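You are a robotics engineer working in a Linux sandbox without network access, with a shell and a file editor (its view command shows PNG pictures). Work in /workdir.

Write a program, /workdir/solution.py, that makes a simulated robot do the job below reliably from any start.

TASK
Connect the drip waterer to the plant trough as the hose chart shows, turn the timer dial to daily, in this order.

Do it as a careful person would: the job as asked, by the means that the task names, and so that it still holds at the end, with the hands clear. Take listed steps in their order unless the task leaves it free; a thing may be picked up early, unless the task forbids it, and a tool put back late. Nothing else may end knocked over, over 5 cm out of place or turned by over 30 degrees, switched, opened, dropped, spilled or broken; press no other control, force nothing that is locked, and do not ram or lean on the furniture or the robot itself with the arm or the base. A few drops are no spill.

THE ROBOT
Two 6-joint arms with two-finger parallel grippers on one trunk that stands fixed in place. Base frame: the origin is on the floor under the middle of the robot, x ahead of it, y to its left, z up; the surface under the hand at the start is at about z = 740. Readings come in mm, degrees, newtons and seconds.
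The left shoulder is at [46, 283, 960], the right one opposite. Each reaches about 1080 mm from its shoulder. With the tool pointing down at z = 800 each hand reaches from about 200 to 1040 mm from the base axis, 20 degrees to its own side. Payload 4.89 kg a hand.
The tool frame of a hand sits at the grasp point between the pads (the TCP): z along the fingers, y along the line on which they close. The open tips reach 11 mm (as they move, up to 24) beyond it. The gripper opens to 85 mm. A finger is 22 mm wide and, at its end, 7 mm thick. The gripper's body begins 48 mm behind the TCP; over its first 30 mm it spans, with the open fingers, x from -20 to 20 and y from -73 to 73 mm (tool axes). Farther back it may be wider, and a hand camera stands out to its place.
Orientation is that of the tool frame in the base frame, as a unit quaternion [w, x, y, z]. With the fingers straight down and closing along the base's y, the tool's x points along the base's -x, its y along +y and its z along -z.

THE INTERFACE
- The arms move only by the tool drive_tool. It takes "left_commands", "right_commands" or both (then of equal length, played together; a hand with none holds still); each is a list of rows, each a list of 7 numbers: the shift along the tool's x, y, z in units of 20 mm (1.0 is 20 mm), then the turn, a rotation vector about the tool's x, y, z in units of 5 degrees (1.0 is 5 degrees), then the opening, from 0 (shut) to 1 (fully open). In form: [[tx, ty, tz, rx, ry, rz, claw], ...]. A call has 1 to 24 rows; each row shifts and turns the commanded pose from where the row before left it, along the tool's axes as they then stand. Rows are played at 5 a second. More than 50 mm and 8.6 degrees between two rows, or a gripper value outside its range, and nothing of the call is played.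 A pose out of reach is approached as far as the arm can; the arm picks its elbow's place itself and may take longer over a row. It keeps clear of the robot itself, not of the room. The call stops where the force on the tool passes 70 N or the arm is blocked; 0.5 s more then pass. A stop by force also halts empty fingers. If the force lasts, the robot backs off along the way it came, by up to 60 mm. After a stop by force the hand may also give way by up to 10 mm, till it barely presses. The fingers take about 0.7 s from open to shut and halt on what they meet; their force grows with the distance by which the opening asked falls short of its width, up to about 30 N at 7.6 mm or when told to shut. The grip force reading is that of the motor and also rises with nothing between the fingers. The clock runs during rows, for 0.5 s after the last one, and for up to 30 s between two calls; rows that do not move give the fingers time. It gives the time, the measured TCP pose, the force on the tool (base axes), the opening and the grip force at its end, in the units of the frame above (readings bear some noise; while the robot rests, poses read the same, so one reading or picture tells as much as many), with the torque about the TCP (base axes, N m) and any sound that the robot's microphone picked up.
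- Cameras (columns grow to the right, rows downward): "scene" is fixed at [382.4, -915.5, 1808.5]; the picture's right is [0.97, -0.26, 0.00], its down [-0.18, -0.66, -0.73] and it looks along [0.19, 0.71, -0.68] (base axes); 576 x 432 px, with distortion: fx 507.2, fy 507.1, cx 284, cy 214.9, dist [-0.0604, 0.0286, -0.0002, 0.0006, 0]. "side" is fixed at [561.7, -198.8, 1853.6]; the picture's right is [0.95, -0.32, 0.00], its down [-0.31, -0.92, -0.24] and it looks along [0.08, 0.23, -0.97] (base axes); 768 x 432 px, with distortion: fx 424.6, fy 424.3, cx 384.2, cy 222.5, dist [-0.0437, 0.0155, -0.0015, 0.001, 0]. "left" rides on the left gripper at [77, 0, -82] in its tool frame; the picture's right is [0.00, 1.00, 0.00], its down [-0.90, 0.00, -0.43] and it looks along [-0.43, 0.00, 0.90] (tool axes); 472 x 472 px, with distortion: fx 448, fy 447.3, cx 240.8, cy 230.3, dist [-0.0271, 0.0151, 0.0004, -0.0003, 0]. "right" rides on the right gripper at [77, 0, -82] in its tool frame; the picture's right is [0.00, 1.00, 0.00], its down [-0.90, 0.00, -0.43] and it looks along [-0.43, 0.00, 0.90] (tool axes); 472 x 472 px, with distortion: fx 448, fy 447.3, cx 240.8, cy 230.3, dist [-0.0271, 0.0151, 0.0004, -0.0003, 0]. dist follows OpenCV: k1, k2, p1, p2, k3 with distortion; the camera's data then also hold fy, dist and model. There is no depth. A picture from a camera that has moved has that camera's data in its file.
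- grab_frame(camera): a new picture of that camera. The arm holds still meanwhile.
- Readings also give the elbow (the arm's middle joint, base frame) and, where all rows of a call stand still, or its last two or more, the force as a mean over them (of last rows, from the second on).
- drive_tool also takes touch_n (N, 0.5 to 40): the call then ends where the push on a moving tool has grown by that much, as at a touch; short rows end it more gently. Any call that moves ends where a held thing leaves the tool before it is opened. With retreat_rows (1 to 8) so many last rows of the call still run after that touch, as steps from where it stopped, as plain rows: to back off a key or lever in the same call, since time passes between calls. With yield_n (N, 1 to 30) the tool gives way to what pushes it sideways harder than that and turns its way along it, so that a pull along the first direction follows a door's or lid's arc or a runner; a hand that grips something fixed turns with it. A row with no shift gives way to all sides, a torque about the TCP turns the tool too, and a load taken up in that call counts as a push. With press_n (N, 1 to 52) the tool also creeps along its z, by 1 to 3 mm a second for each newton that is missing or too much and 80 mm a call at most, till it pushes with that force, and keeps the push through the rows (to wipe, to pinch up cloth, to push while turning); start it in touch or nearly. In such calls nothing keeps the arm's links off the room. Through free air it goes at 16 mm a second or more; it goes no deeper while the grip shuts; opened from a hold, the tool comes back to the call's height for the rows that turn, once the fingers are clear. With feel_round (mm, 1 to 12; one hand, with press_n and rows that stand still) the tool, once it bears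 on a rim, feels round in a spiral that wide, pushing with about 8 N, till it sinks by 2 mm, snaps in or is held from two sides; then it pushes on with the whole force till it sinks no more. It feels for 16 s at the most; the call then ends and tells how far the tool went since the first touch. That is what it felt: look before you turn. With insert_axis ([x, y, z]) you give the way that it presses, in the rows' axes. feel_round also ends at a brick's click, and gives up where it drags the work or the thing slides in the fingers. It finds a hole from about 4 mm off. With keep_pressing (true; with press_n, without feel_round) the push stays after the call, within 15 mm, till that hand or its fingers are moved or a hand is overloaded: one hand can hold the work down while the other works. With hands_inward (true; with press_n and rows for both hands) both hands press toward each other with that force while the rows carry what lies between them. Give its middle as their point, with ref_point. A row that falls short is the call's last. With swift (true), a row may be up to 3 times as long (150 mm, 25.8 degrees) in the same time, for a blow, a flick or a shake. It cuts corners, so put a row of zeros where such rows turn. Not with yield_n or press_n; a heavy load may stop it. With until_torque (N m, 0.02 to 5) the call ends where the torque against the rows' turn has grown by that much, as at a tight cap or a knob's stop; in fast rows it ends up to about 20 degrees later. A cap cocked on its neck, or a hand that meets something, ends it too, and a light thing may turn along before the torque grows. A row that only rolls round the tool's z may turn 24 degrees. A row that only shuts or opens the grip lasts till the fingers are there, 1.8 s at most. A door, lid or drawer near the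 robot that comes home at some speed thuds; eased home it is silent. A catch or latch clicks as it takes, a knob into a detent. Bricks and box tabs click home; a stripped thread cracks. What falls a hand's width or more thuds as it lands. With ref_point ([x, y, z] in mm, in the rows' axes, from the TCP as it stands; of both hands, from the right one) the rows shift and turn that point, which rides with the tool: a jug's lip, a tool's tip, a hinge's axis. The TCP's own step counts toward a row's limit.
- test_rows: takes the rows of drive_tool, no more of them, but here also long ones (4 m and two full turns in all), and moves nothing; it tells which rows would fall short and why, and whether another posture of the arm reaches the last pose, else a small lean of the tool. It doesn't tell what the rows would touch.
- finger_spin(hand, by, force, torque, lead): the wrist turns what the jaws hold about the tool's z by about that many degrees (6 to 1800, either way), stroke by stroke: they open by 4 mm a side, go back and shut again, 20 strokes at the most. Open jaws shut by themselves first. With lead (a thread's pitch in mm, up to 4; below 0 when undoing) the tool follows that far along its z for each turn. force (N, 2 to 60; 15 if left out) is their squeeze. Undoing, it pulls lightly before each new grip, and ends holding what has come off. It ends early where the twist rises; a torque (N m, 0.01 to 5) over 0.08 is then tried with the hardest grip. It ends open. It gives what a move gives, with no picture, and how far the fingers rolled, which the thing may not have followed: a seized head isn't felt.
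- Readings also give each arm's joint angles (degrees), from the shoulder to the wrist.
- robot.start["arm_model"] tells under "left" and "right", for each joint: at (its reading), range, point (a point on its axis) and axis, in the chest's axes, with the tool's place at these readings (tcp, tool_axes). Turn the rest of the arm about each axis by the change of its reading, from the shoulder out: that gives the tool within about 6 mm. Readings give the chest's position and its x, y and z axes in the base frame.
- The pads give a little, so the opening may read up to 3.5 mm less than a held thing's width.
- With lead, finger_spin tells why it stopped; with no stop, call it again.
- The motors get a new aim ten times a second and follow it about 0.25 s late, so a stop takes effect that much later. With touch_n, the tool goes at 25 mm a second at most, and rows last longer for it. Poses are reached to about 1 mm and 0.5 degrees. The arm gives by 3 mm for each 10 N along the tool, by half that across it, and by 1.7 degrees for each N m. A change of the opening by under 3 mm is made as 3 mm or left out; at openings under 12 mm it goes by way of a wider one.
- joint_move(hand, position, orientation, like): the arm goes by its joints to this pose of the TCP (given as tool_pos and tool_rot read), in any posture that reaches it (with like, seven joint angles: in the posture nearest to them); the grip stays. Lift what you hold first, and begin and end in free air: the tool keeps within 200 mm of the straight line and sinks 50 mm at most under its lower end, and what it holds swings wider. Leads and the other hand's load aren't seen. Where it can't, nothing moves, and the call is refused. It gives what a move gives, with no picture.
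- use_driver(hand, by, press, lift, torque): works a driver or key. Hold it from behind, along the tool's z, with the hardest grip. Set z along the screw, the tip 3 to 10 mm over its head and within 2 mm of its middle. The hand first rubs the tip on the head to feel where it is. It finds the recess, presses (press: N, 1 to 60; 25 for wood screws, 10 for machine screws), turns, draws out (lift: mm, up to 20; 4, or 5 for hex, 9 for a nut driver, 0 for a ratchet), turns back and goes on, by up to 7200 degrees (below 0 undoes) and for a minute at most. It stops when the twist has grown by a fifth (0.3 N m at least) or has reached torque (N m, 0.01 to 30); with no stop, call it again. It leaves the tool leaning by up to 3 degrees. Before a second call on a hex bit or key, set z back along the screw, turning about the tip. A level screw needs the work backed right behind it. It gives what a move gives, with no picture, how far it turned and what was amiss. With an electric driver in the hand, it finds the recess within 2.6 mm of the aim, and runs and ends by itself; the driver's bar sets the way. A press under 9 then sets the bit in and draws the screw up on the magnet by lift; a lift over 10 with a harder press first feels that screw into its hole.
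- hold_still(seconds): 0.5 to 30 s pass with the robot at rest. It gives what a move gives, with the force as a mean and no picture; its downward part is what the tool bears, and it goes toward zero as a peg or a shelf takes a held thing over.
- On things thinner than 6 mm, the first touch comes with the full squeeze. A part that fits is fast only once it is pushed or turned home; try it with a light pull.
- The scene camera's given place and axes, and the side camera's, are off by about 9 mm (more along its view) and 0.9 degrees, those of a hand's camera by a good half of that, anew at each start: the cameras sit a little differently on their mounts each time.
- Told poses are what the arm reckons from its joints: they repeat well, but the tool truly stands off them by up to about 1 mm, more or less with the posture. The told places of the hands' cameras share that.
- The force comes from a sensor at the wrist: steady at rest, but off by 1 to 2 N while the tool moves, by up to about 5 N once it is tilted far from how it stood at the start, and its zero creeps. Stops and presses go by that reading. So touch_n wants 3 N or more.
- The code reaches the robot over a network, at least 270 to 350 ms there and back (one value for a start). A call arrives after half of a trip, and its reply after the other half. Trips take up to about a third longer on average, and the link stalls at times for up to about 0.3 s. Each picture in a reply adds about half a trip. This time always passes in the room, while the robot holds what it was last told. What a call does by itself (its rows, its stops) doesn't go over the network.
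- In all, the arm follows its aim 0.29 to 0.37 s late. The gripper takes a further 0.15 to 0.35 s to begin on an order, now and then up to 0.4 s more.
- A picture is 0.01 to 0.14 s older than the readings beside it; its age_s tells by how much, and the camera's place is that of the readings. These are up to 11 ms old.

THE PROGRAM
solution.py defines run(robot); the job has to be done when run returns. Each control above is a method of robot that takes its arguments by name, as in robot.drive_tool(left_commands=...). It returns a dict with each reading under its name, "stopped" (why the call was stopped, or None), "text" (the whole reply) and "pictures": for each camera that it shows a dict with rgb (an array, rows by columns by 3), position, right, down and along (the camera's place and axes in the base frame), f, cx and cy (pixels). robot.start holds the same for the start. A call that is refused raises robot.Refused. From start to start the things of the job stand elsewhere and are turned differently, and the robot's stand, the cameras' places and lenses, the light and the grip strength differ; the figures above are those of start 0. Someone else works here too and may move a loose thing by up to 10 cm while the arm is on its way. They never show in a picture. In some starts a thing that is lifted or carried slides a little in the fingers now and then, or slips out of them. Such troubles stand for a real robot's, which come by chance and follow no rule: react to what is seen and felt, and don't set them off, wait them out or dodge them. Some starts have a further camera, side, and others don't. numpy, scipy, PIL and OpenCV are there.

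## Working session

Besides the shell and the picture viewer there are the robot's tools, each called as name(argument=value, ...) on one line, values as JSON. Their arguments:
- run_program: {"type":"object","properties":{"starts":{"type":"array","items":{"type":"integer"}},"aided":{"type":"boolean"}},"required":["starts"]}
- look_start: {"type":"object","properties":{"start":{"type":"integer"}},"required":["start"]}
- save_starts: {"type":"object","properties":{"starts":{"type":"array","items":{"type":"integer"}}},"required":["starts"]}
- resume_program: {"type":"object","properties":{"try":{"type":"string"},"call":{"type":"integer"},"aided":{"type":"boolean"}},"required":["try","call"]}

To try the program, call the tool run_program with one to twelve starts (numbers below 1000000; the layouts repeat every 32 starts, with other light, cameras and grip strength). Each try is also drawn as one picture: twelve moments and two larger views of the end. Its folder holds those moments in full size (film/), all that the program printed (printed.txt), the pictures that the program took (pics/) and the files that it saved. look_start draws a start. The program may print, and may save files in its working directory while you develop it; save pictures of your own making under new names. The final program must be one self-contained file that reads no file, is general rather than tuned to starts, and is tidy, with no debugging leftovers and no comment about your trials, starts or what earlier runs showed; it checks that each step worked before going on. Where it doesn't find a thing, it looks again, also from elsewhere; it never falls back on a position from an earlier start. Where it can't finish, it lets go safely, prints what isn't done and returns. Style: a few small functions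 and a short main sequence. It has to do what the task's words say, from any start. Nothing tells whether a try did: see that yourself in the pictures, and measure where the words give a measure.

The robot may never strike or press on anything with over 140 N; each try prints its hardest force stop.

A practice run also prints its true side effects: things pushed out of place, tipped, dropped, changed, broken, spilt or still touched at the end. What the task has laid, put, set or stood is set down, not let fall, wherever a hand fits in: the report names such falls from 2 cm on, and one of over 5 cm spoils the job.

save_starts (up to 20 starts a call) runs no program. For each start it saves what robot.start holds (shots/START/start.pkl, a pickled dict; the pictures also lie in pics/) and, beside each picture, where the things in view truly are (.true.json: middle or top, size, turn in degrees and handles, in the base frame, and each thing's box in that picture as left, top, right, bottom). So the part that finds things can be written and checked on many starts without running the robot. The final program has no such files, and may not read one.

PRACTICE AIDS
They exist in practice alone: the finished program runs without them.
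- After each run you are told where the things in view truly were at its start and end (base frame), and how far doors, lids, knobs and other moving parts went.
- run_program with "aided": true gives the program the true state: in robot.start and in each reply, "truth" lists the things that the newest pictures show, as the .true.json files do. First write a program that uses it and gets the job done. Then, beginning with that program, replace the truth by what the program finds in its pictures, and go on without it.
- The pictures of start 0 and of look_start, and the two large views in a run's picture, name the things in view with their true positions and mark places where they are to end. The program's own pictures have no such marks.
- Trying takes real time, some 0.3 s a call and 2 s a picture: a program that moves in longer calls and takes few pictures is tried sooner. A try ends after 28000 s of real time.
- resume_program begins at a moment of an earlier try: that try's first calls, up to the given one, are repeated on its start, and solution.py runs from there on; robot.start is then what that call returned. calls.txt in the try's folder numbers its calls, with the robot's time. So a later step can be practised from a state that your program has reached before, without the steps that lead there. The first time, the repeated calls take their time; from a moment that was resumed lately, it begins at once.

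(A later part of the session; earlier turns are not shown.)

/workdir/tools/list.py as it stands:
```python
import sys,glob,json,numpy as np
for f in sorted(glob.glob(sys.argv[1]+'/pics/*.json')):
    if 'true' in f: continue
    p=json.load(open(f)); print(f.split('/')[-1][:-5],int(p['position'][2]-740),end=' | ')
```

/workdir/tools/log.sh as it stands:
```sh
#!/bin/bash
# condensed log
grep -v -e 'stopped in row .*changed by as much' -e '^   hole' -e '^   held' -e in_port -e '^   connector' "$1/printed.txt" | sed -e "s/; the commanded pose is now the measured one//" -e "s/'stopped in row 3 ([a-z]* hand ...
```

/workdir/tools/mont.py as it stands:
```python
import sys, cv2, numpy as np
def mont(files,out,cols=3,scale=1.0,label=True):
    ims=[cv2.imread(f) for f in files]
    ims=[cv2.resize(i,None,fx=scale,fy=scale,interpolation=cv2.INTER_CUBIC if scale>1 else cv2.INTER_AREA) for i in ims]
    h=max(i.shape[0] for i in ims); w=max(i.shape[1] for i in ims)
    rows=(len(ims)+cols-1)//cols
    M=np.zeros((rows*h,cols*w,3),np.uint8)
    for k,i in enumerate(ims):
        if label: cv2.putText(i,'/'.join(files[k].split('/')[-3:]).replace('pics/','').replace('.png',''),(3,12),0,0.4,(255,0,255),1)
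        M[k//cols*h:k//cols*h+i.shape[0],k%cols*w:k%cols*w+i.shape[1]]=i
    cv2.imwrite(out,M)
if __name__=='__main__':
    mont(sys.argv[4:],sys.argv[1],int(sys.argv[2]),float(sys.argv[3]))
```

View /workdir/view/a.png

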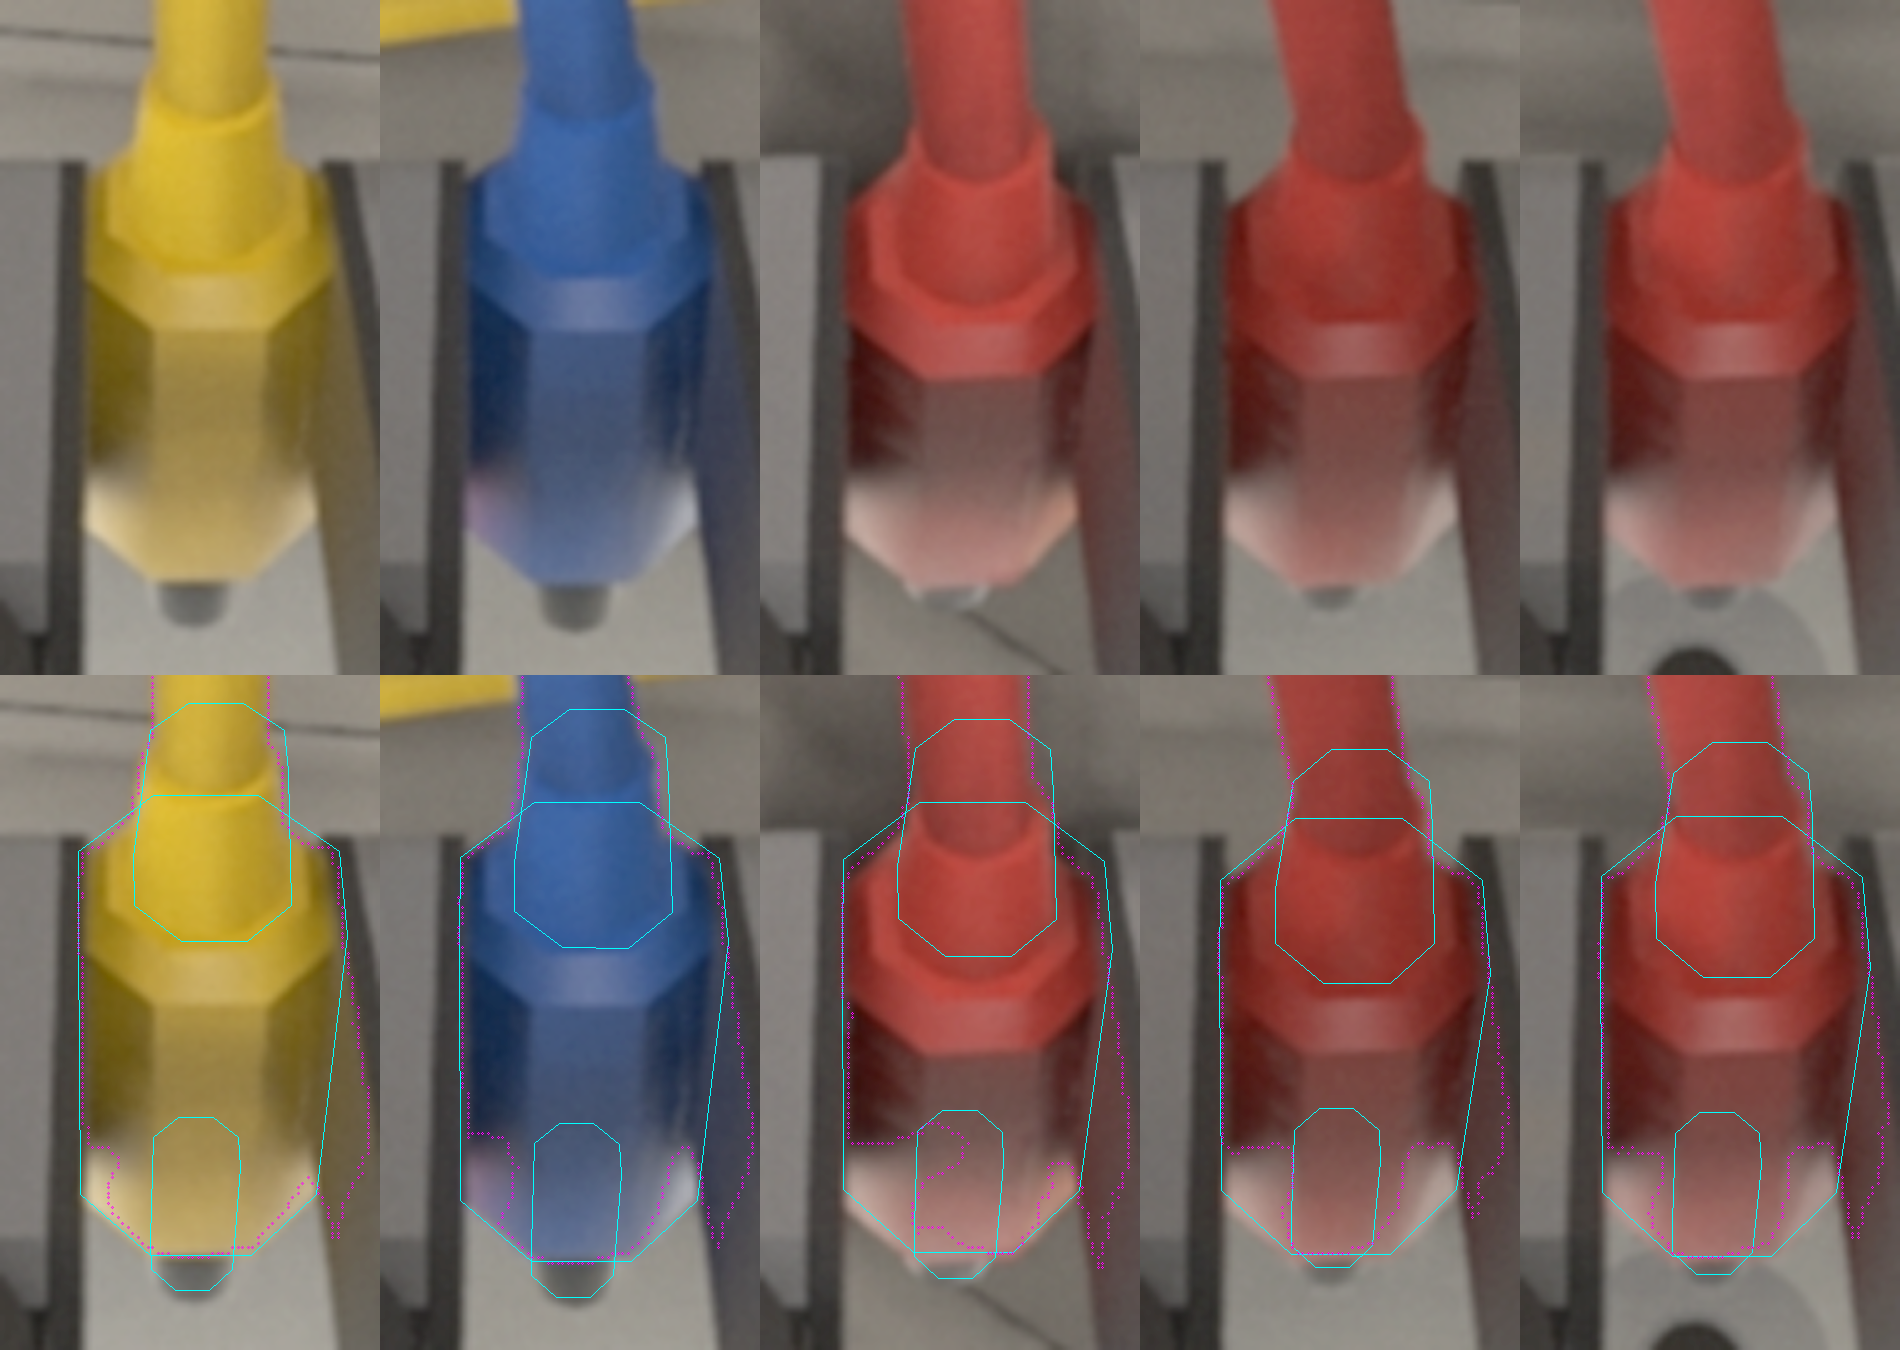

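```bash
cd /workdir && for s in 0 4 17; do echo == $s; tools/log.sh runs/007_start$s 170 | grep -v -e locate -e 'went:' -e 'close look' -e 'pinch: touched .* width 1[45]' -e ' 25\.\] room' -e dial -e turned| awk '!(/plan/ && prev==$2) {print} {prev=(/plan/)?$2:""}'; done
```

```text
== 0
CALIB left [ -1.55   1.39  -6.29   0.18   0.6    0.01 667.47 175.87   1.17] was [665.4 183.4   1. ] 11 rms 0.1
CALIB right [  -3.24   -1.6   -12.84    0.51    0.02   -0.46  656.41 -113.69    4.6 ] was [ 657.3 -113.     5. ] 12 rms 0.155
SURVEY waterer 0 set() 49.8
   plan blue left [604. 218. 743.  97.  15.] room -7.8 gap -10.3
   SHIFT blue left [613. 133. 745. -44.  25.] 45 [469. 139. 745. -89.  25.] end [604. 221.  97.]
   close hose [-0.3  0.8  0.   0.   0. ] -1.0 5.6 23.4
   pinch: touched -1.2 width 5.1
SURVEY waterer 1 set() 90.5
   plan red left [509. 263. 743.  93.  15.] room -9.9 gap 85.5
   plan yellow left [520. 293. 743. 100.  15.] room -2.4 gap 70.9
   plan blue left [460. 228. 743. 100.  15.] room 27.3 gap 132.4
   PUSH blue waterer 20 short -1.3 snap [-11.2  -0.4  -0.7]
SURVEY waterer 2 {'blue'} 127.5
   plan red left [509. 263. 743.  93.  15.] room -9.9 gap 85.9
   plan yellow left [520. 293. 743. 101.  15.] room -2.8 gap 71.0
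   SHIFT red left [515. 202. 740. -86.   0.] 0 [482. 183. 740. -86.   0.] end [509. 266.  93.]
   close hose [-0.7  0.9  0.   0.   0. ] 1.0 1.4 82.3
   pinch: touched 0.2 width 5.1
SURVEY waterer 3 {'blue'} 158.3
   plan yellow left [520. 293. 743. 100.  15.] room 21.8 gap 71.1
   PUSH yellow waterer 20 short 0.5 snap [-13.    0.6   0.5]
SURVEY waterer 4 {'blue', 'yellow'} 194.3
   plan red left [480. 244. 743.  90.  15.] room 74.9 gap 71.2
   PUSH red waterer 20 short 0.4 snap [-12.9  -0.2   0. ]
SURVEY waterer 5 {'blue', 'red', 'yellow'} 230.3
SURVEY trough 0 set() 233.1
   plan yellow right [ 593. -265.  743.  -81.   15.] room 10.2 gap 7.1
   PUSH yellow trough 20 short -1.3 snap [-11.2  -0.2  -0.2]
SURVEY trough 1 {'yellow'} 275.3
   plan blue right [ 664. -338.  743.  -67.   15.] room 96.7 gap 12.3
   PUSH blue trough 20 short -1.5 snap [-11.   -0.3  -1.2]
SURVEY trough 2 {'blue', 'yellow'} 316.8
   plan red right [ 469. -261.  743.  -71.   15.] room 100.0 gap 90.5
   PUSH red trough 20 short -1.1 snap [-11.4  -0.2   0.6]
SURVEY trough 3 {'blue', 'red', 'yellow'} 351.1
SURVEY waterer 0 {'blue', 'red', 'yellow'} 354.1
       378.3 left [710.4 201.1 877.7   1.1  -0. ] [ 5.5 -1.6 -0.8] ['heard: click']
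Done: the three hoses are connected and the timer is at daily.
== 4
CALIB left [   3.69    3.75    2.96    0.26   -0.23    0.12  580.92 -208.89    4.21] was [ 568.2 -211.2    4.9] 12 rms 0.115
CALIB right [   2.41    6.24  -13.15    0.19   -0.39   -0.11  583.62 -498.09   -5.3 ] was [ 578.2 -497.    -5.3] 10 rms 0.055
SURVEY waterer 0 set() 51.9
   plan blue right [ 514. -146.  743.   91.   15.] room 63.8 gap -5.0
   SHIFT blue right [ 514. -144.  745.  -64.   25.] 25 [ 482. -144.  745. -104.   25.] end [ 514. -144.   91.]
   close hose [ 2.1 -0.5  0.   0.   0. ] 2.0 64.2 12.8
SURVEY waterer 1 set() 84.4
   plan blue right [499. -77. 743.  80.  15.] room 61.2 gap 11.4
   PUSH blue waterer 20 short -0.0 snap [-12.5   0.5   1.2]
SURVEY waterer 2 {'blue'} 121.5
   plan yellow right [ 402. -129.  743.   84.   15.] room 30.2 gap 108.0
   PUSH yellow waterer 20 short 0.7 snap [-13.2   1.    1.4]
SURVEY waterer 3 {'blue', 'yellow'} 156.3
   plan red right [346. -51. 743.  88.  15.] room 100.0 gap 125.5
   PUSH red waterer 20 short 0.7 snap [-13.2   1.2   0.9]
SURVEY waterer 4 {'blue', 'yellow', 'red'} 191.1
SURVEY trough 0 set() 193.9
   plan yellow right [ 534. -619.  743.  -60.   15.] room -5.0 gap -10.0
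   SHIFT yellow right [ 478. -525.  740.  -77.    0.] 0 [ 398. -526.  740.  -77.    0.] end [ 536. -621.  -60.]
   close hose [-1.2  0.4  0.   0.   0. ] -0.0 7.8 34.7
   pinch: touched 0.5 width 5.6
SURVEY trough 1 set() 233.6
   plan blue right [ 543. -694.  743.  -54.   15.] room 86.5 gap -6.7
   plan yellow right [ 446. -623.  743.  -67.   15.] room 11.0 gap 70.3
   PUSH yellow trough 20 short -0.3 snap [-12.2   0.9   0.4]
SURVEY trough 2 {'yellow'} 273.5
   plan blue right [ 543. -695.  743.  -54.   15.] room 70.5 gap -6.0
   plan red right [ 323. -656.  743.  -88.   15.] room 100.0 gap 135.8
   PUSH red trough 20 short -0.2 snap [-12.3   1.4   1.6]
SURVEY trough 3 {'yellow', 'red'} 311.1
   plan blue right [ 544. -695.  743.  -54.   15.] room 71.1 gap -6.4
   SHIFT blue right [ 545. -697.  745.  126.   25.] 0 [ 481. -698.  745.  126.   25.] end [ 545. -697.  -54.]
   close hose [-0.7  0.5  0.   0.   0. ] -0.0 100.0 19.5
       339.1 right [ 483.4 -696.2  765.3  125.4   25.2] [ 2.6  0.5 -0.1] ['right hand out of reach, approached as far as the arm can: row 1 (row 1: joint 6 at its end (1 
SURVEY trough 4 {'yellow', 'red'} 343.3
   plan blue right [ 476. -701.  743.  -57.   15.] room 95.9 gap 42.4
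   PUSH blue trough 20 short 0.0 snap [-12.5   0.8  -0.2]
SURVEY trough 5 {'blue', 'yellow', 'red'} 383.6
SURVEY waterer 0 {'blue', 'yellow', 'red'} 386.4
       407.6 right [ 621.9 -182.3  878.4    4.5    0.1] [-4.4 -1.2 -0.1] ['heard: click']
Done: the three hoses are connected and the timer is at daily.
== 17
CALIB left [ -0.63  -3.8   -6.92   0.17  -0.52  -0.1  653.08 194.93  48.55] was [657.2 195.3  49. ] 12 rms 0.085
CALIB right [  0.53  -1.57  -1.8    0.22  -0.3   -0.13 875.2    5.31  38.9 ] was [878.8   6.3  39.2] 12 rms 0.08
SURVEY waterer 0 set() 53.7
   plan yellow left [596. 201. 743. 136.  15.] room 17.4 gap -35.2
   SHIFT yellow left [709.  92. 745. 111.  25.] 0 [647.  19. 745. 111.  25.] end [594. 203. 136.]
   close hose [ 0.  -1.5  0.   0.   0. ] -1.0 25.1 15.1
   pinch: touched 0.2 width 4.9
SURVEY waterer 1 set() 95.8
   plan blue left [509. 235. 743. 130.  15.] room 69.0 gap 1.6
   SHIFT blue left [508. 237. 740. 130.   0.] 0 [477. 201. 740. 130.   0.] end [508. 237. 130.]
   close hose [ 0.3 -0.7  0.   0.   0. ] -0.0 100.0 12.7
SURVEY waterer 2 set() 126.4
   plan yellow left [559. 152. 743. 119.  15.] room -6.8 gap 33.3
   SHIFT yellow left [645.  34. 740. 112.   0.] 0 [624.  10. 740. 127.   0.] end [558. 154. 119.]
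   close hose [-1.3 -1.1  0.   0.   0. ] -2.0 5.4 64.0
   pinch: touched 0.2 width 5.2
SURVEY waterer 3 set() 159.4
   plan yellow left [535. 128. 743. 127.  15.] room -10.2 gap 62.5
   SHIFT yellow left [590.  63. 740. 130.   0.] 0 [569.  39. 740. 130.   0.] end [534. 130. 127.]
   close hose [-0.5 -1.   0.   0.   0. ] 1.0 0.9 71.3
   pinch: touched 0.3 width 5.6
SURVEY waterer 4 set() 193.3
   plan blue left [477. 200. 743. 139.  15.] room 63.7 gap 43.4
   PUSH blue waterer 20 short -1.1 snap [-11.4  -0.7  -0.1]
SURVEY waterer 5 {'blue'} 228.8
   plan yellow left [513. 104. 743. 132.  15.] room 52.1 gap 77.5
   PUSH yellow waterer 20 short -0.1 snap [-12.4   0.2   0.4]
SURVEY waterer 6 {'blue', 'yellow'} 263.7
   plan red left [346. 167. 743. 136.  15.] room 100.0 gap 147.7
   PUSH red waterer 20 short 0.2 snap [-12.7  -0.8   0.3]
SURVEY waterer 7 {'blue', 'yellow', 'red'} 298.1
SURVEY trough 0 set() 300.9
   plan yellow right [ 886. -156.  743.  -19.   15.] room 12.6 gap 40.8
   PUSH yellow trough 20 short -0.7 snap [-11.8  -0.9   0.3]
SURVEY trough 1 {'yellow'} 339.5
   plan blue right [ 941. -239.  743.  -27.   15.] room 95.9 gap 59.1
   PUSH blue trough 20 short -0.2 snap [-12.3  -0.5   1.7]
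SURVEY trough 2 {'blue', 'yellow'} 374.2
   plan red right [ 795. -269.  743.  -29.   15.] room 100.0 gap 131.4
   PUSH red trough 20 short -0.7 snap [-11.8  -0.2   1. ]
SURVEY trough 3 {'blue', 'yellow', 'red'} 409.2
SURVEY waterer 0 {'blue', 'yellow', 'red'} 412.4
       438.6 left [664.6 243.5 878.6  48.5   0.1] [3.4 0.2 0.7] ['heard: click']
Done: the three hoses are connected and the timer is at daily.
```

```bash
cd /workdir && python3 tools/list.py runs/007_start4; echo; python3 tools/list.py runs/007_start17; echo; ls runs/007_start4/pics/*.png | sed -n '15,17p;34,36p' > /tmp/l; ls runs/007_start17/pics/*.png | sed -n '15,25p' | awk 'NR%2==1' >> /tmp/l; python3 tools/mont.py view/a.png 4 1 $(cat /tmp/l)
```

```text
000_left 516 | 000_right 524 | 000_scene 934 | 000_side 1110 | 004_right 458 | 006_right 458 | 012_left 355 | 015_left 258 | 019_left 256 | 022_left 152 | 027_right 357 | 031_right 256 | 034_right 257 | 038_right 152 | 040_right 456 | 044_right 126 | 060_right 458 | 064_right 143 | 070_right 85 | 073_right 131 | 075_right 116 | 083_right 459 | 086_right 143 | 092_right 84 | 095_right 132 | 097_right 116 | 104_right 459 | 108_right 144 | 113_right 85 | 116_right 131 | 118_right 113 | 125_right 459 | 128_right 458 | 130_right 459 | 134_right 166 | 147_right 458 | 149_right 458 | 152_right 143 | 158_right 84 | 160_right 132 | 162_right 113 | 169_right 459 | 171_right 458 | 175_right 143 | 180_right 85 | 182_right 132 | 185_right 115 | 191_right 459 | 195_right 126 | 207_right 458 | 210_right 143 | 216_right 84 | 218_right 131 | 220_right 108 | 227_right 459 | 229_right 457 | 231_right 398 | 241_right 398 | 
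000_left 557 | 000_right 484 | 000_scene 917 | 000_side 1458 | 004_left 460 | 008_right 458 | 013_left 357 | 016_left 257 | 020_left 256 | 023_left 153 | 028_right 356 | 032_right 256 | 036_right 256 | 039_right 151 | 043_left 459 | 047_left 129 | 062_left 460 | 066_left 165 | 080_left 458 | 084_left 165 | 098_left 459 | 101_left 166 | 115_left 459 | 118_left 145 | 124_left 86 | 127_left 133 | 129_left 113 | 136_left 458 | 139_left 145 | 145_left 86 | 147_left 132 | 149_left 114 | 156_left 460 | 159_left 144 | 165_left 86 | 167_left 133 | 169_left 112 | 176_left 460 | 180_right 458 | 183_right 143 | 189_right 85 | 191_right 131 | 193_right 112 | 200_right 459 | 203_right 144 | 208_right 84 | 211_right 132 | 213_right 115 | 219_right 459 | 223_right 144 | 228_right 85 | 230_right 131 | 232_right 112 | 239_right 459 | 242_left 459 | 244_left 400 | 254_left 399 | 
```

```bash
cd /workdir && python3 tools/mont.py view/a.png 4 1 runs/007_start4/pics/{040,044,060,125}_right.png runs/007_start17/pics/{043,062,080,098}_left.png runs/007_start17/pics/{115,136}_left.png runs/007_start17/pics/{180,239}_right.png
```

```text
(no output)
```

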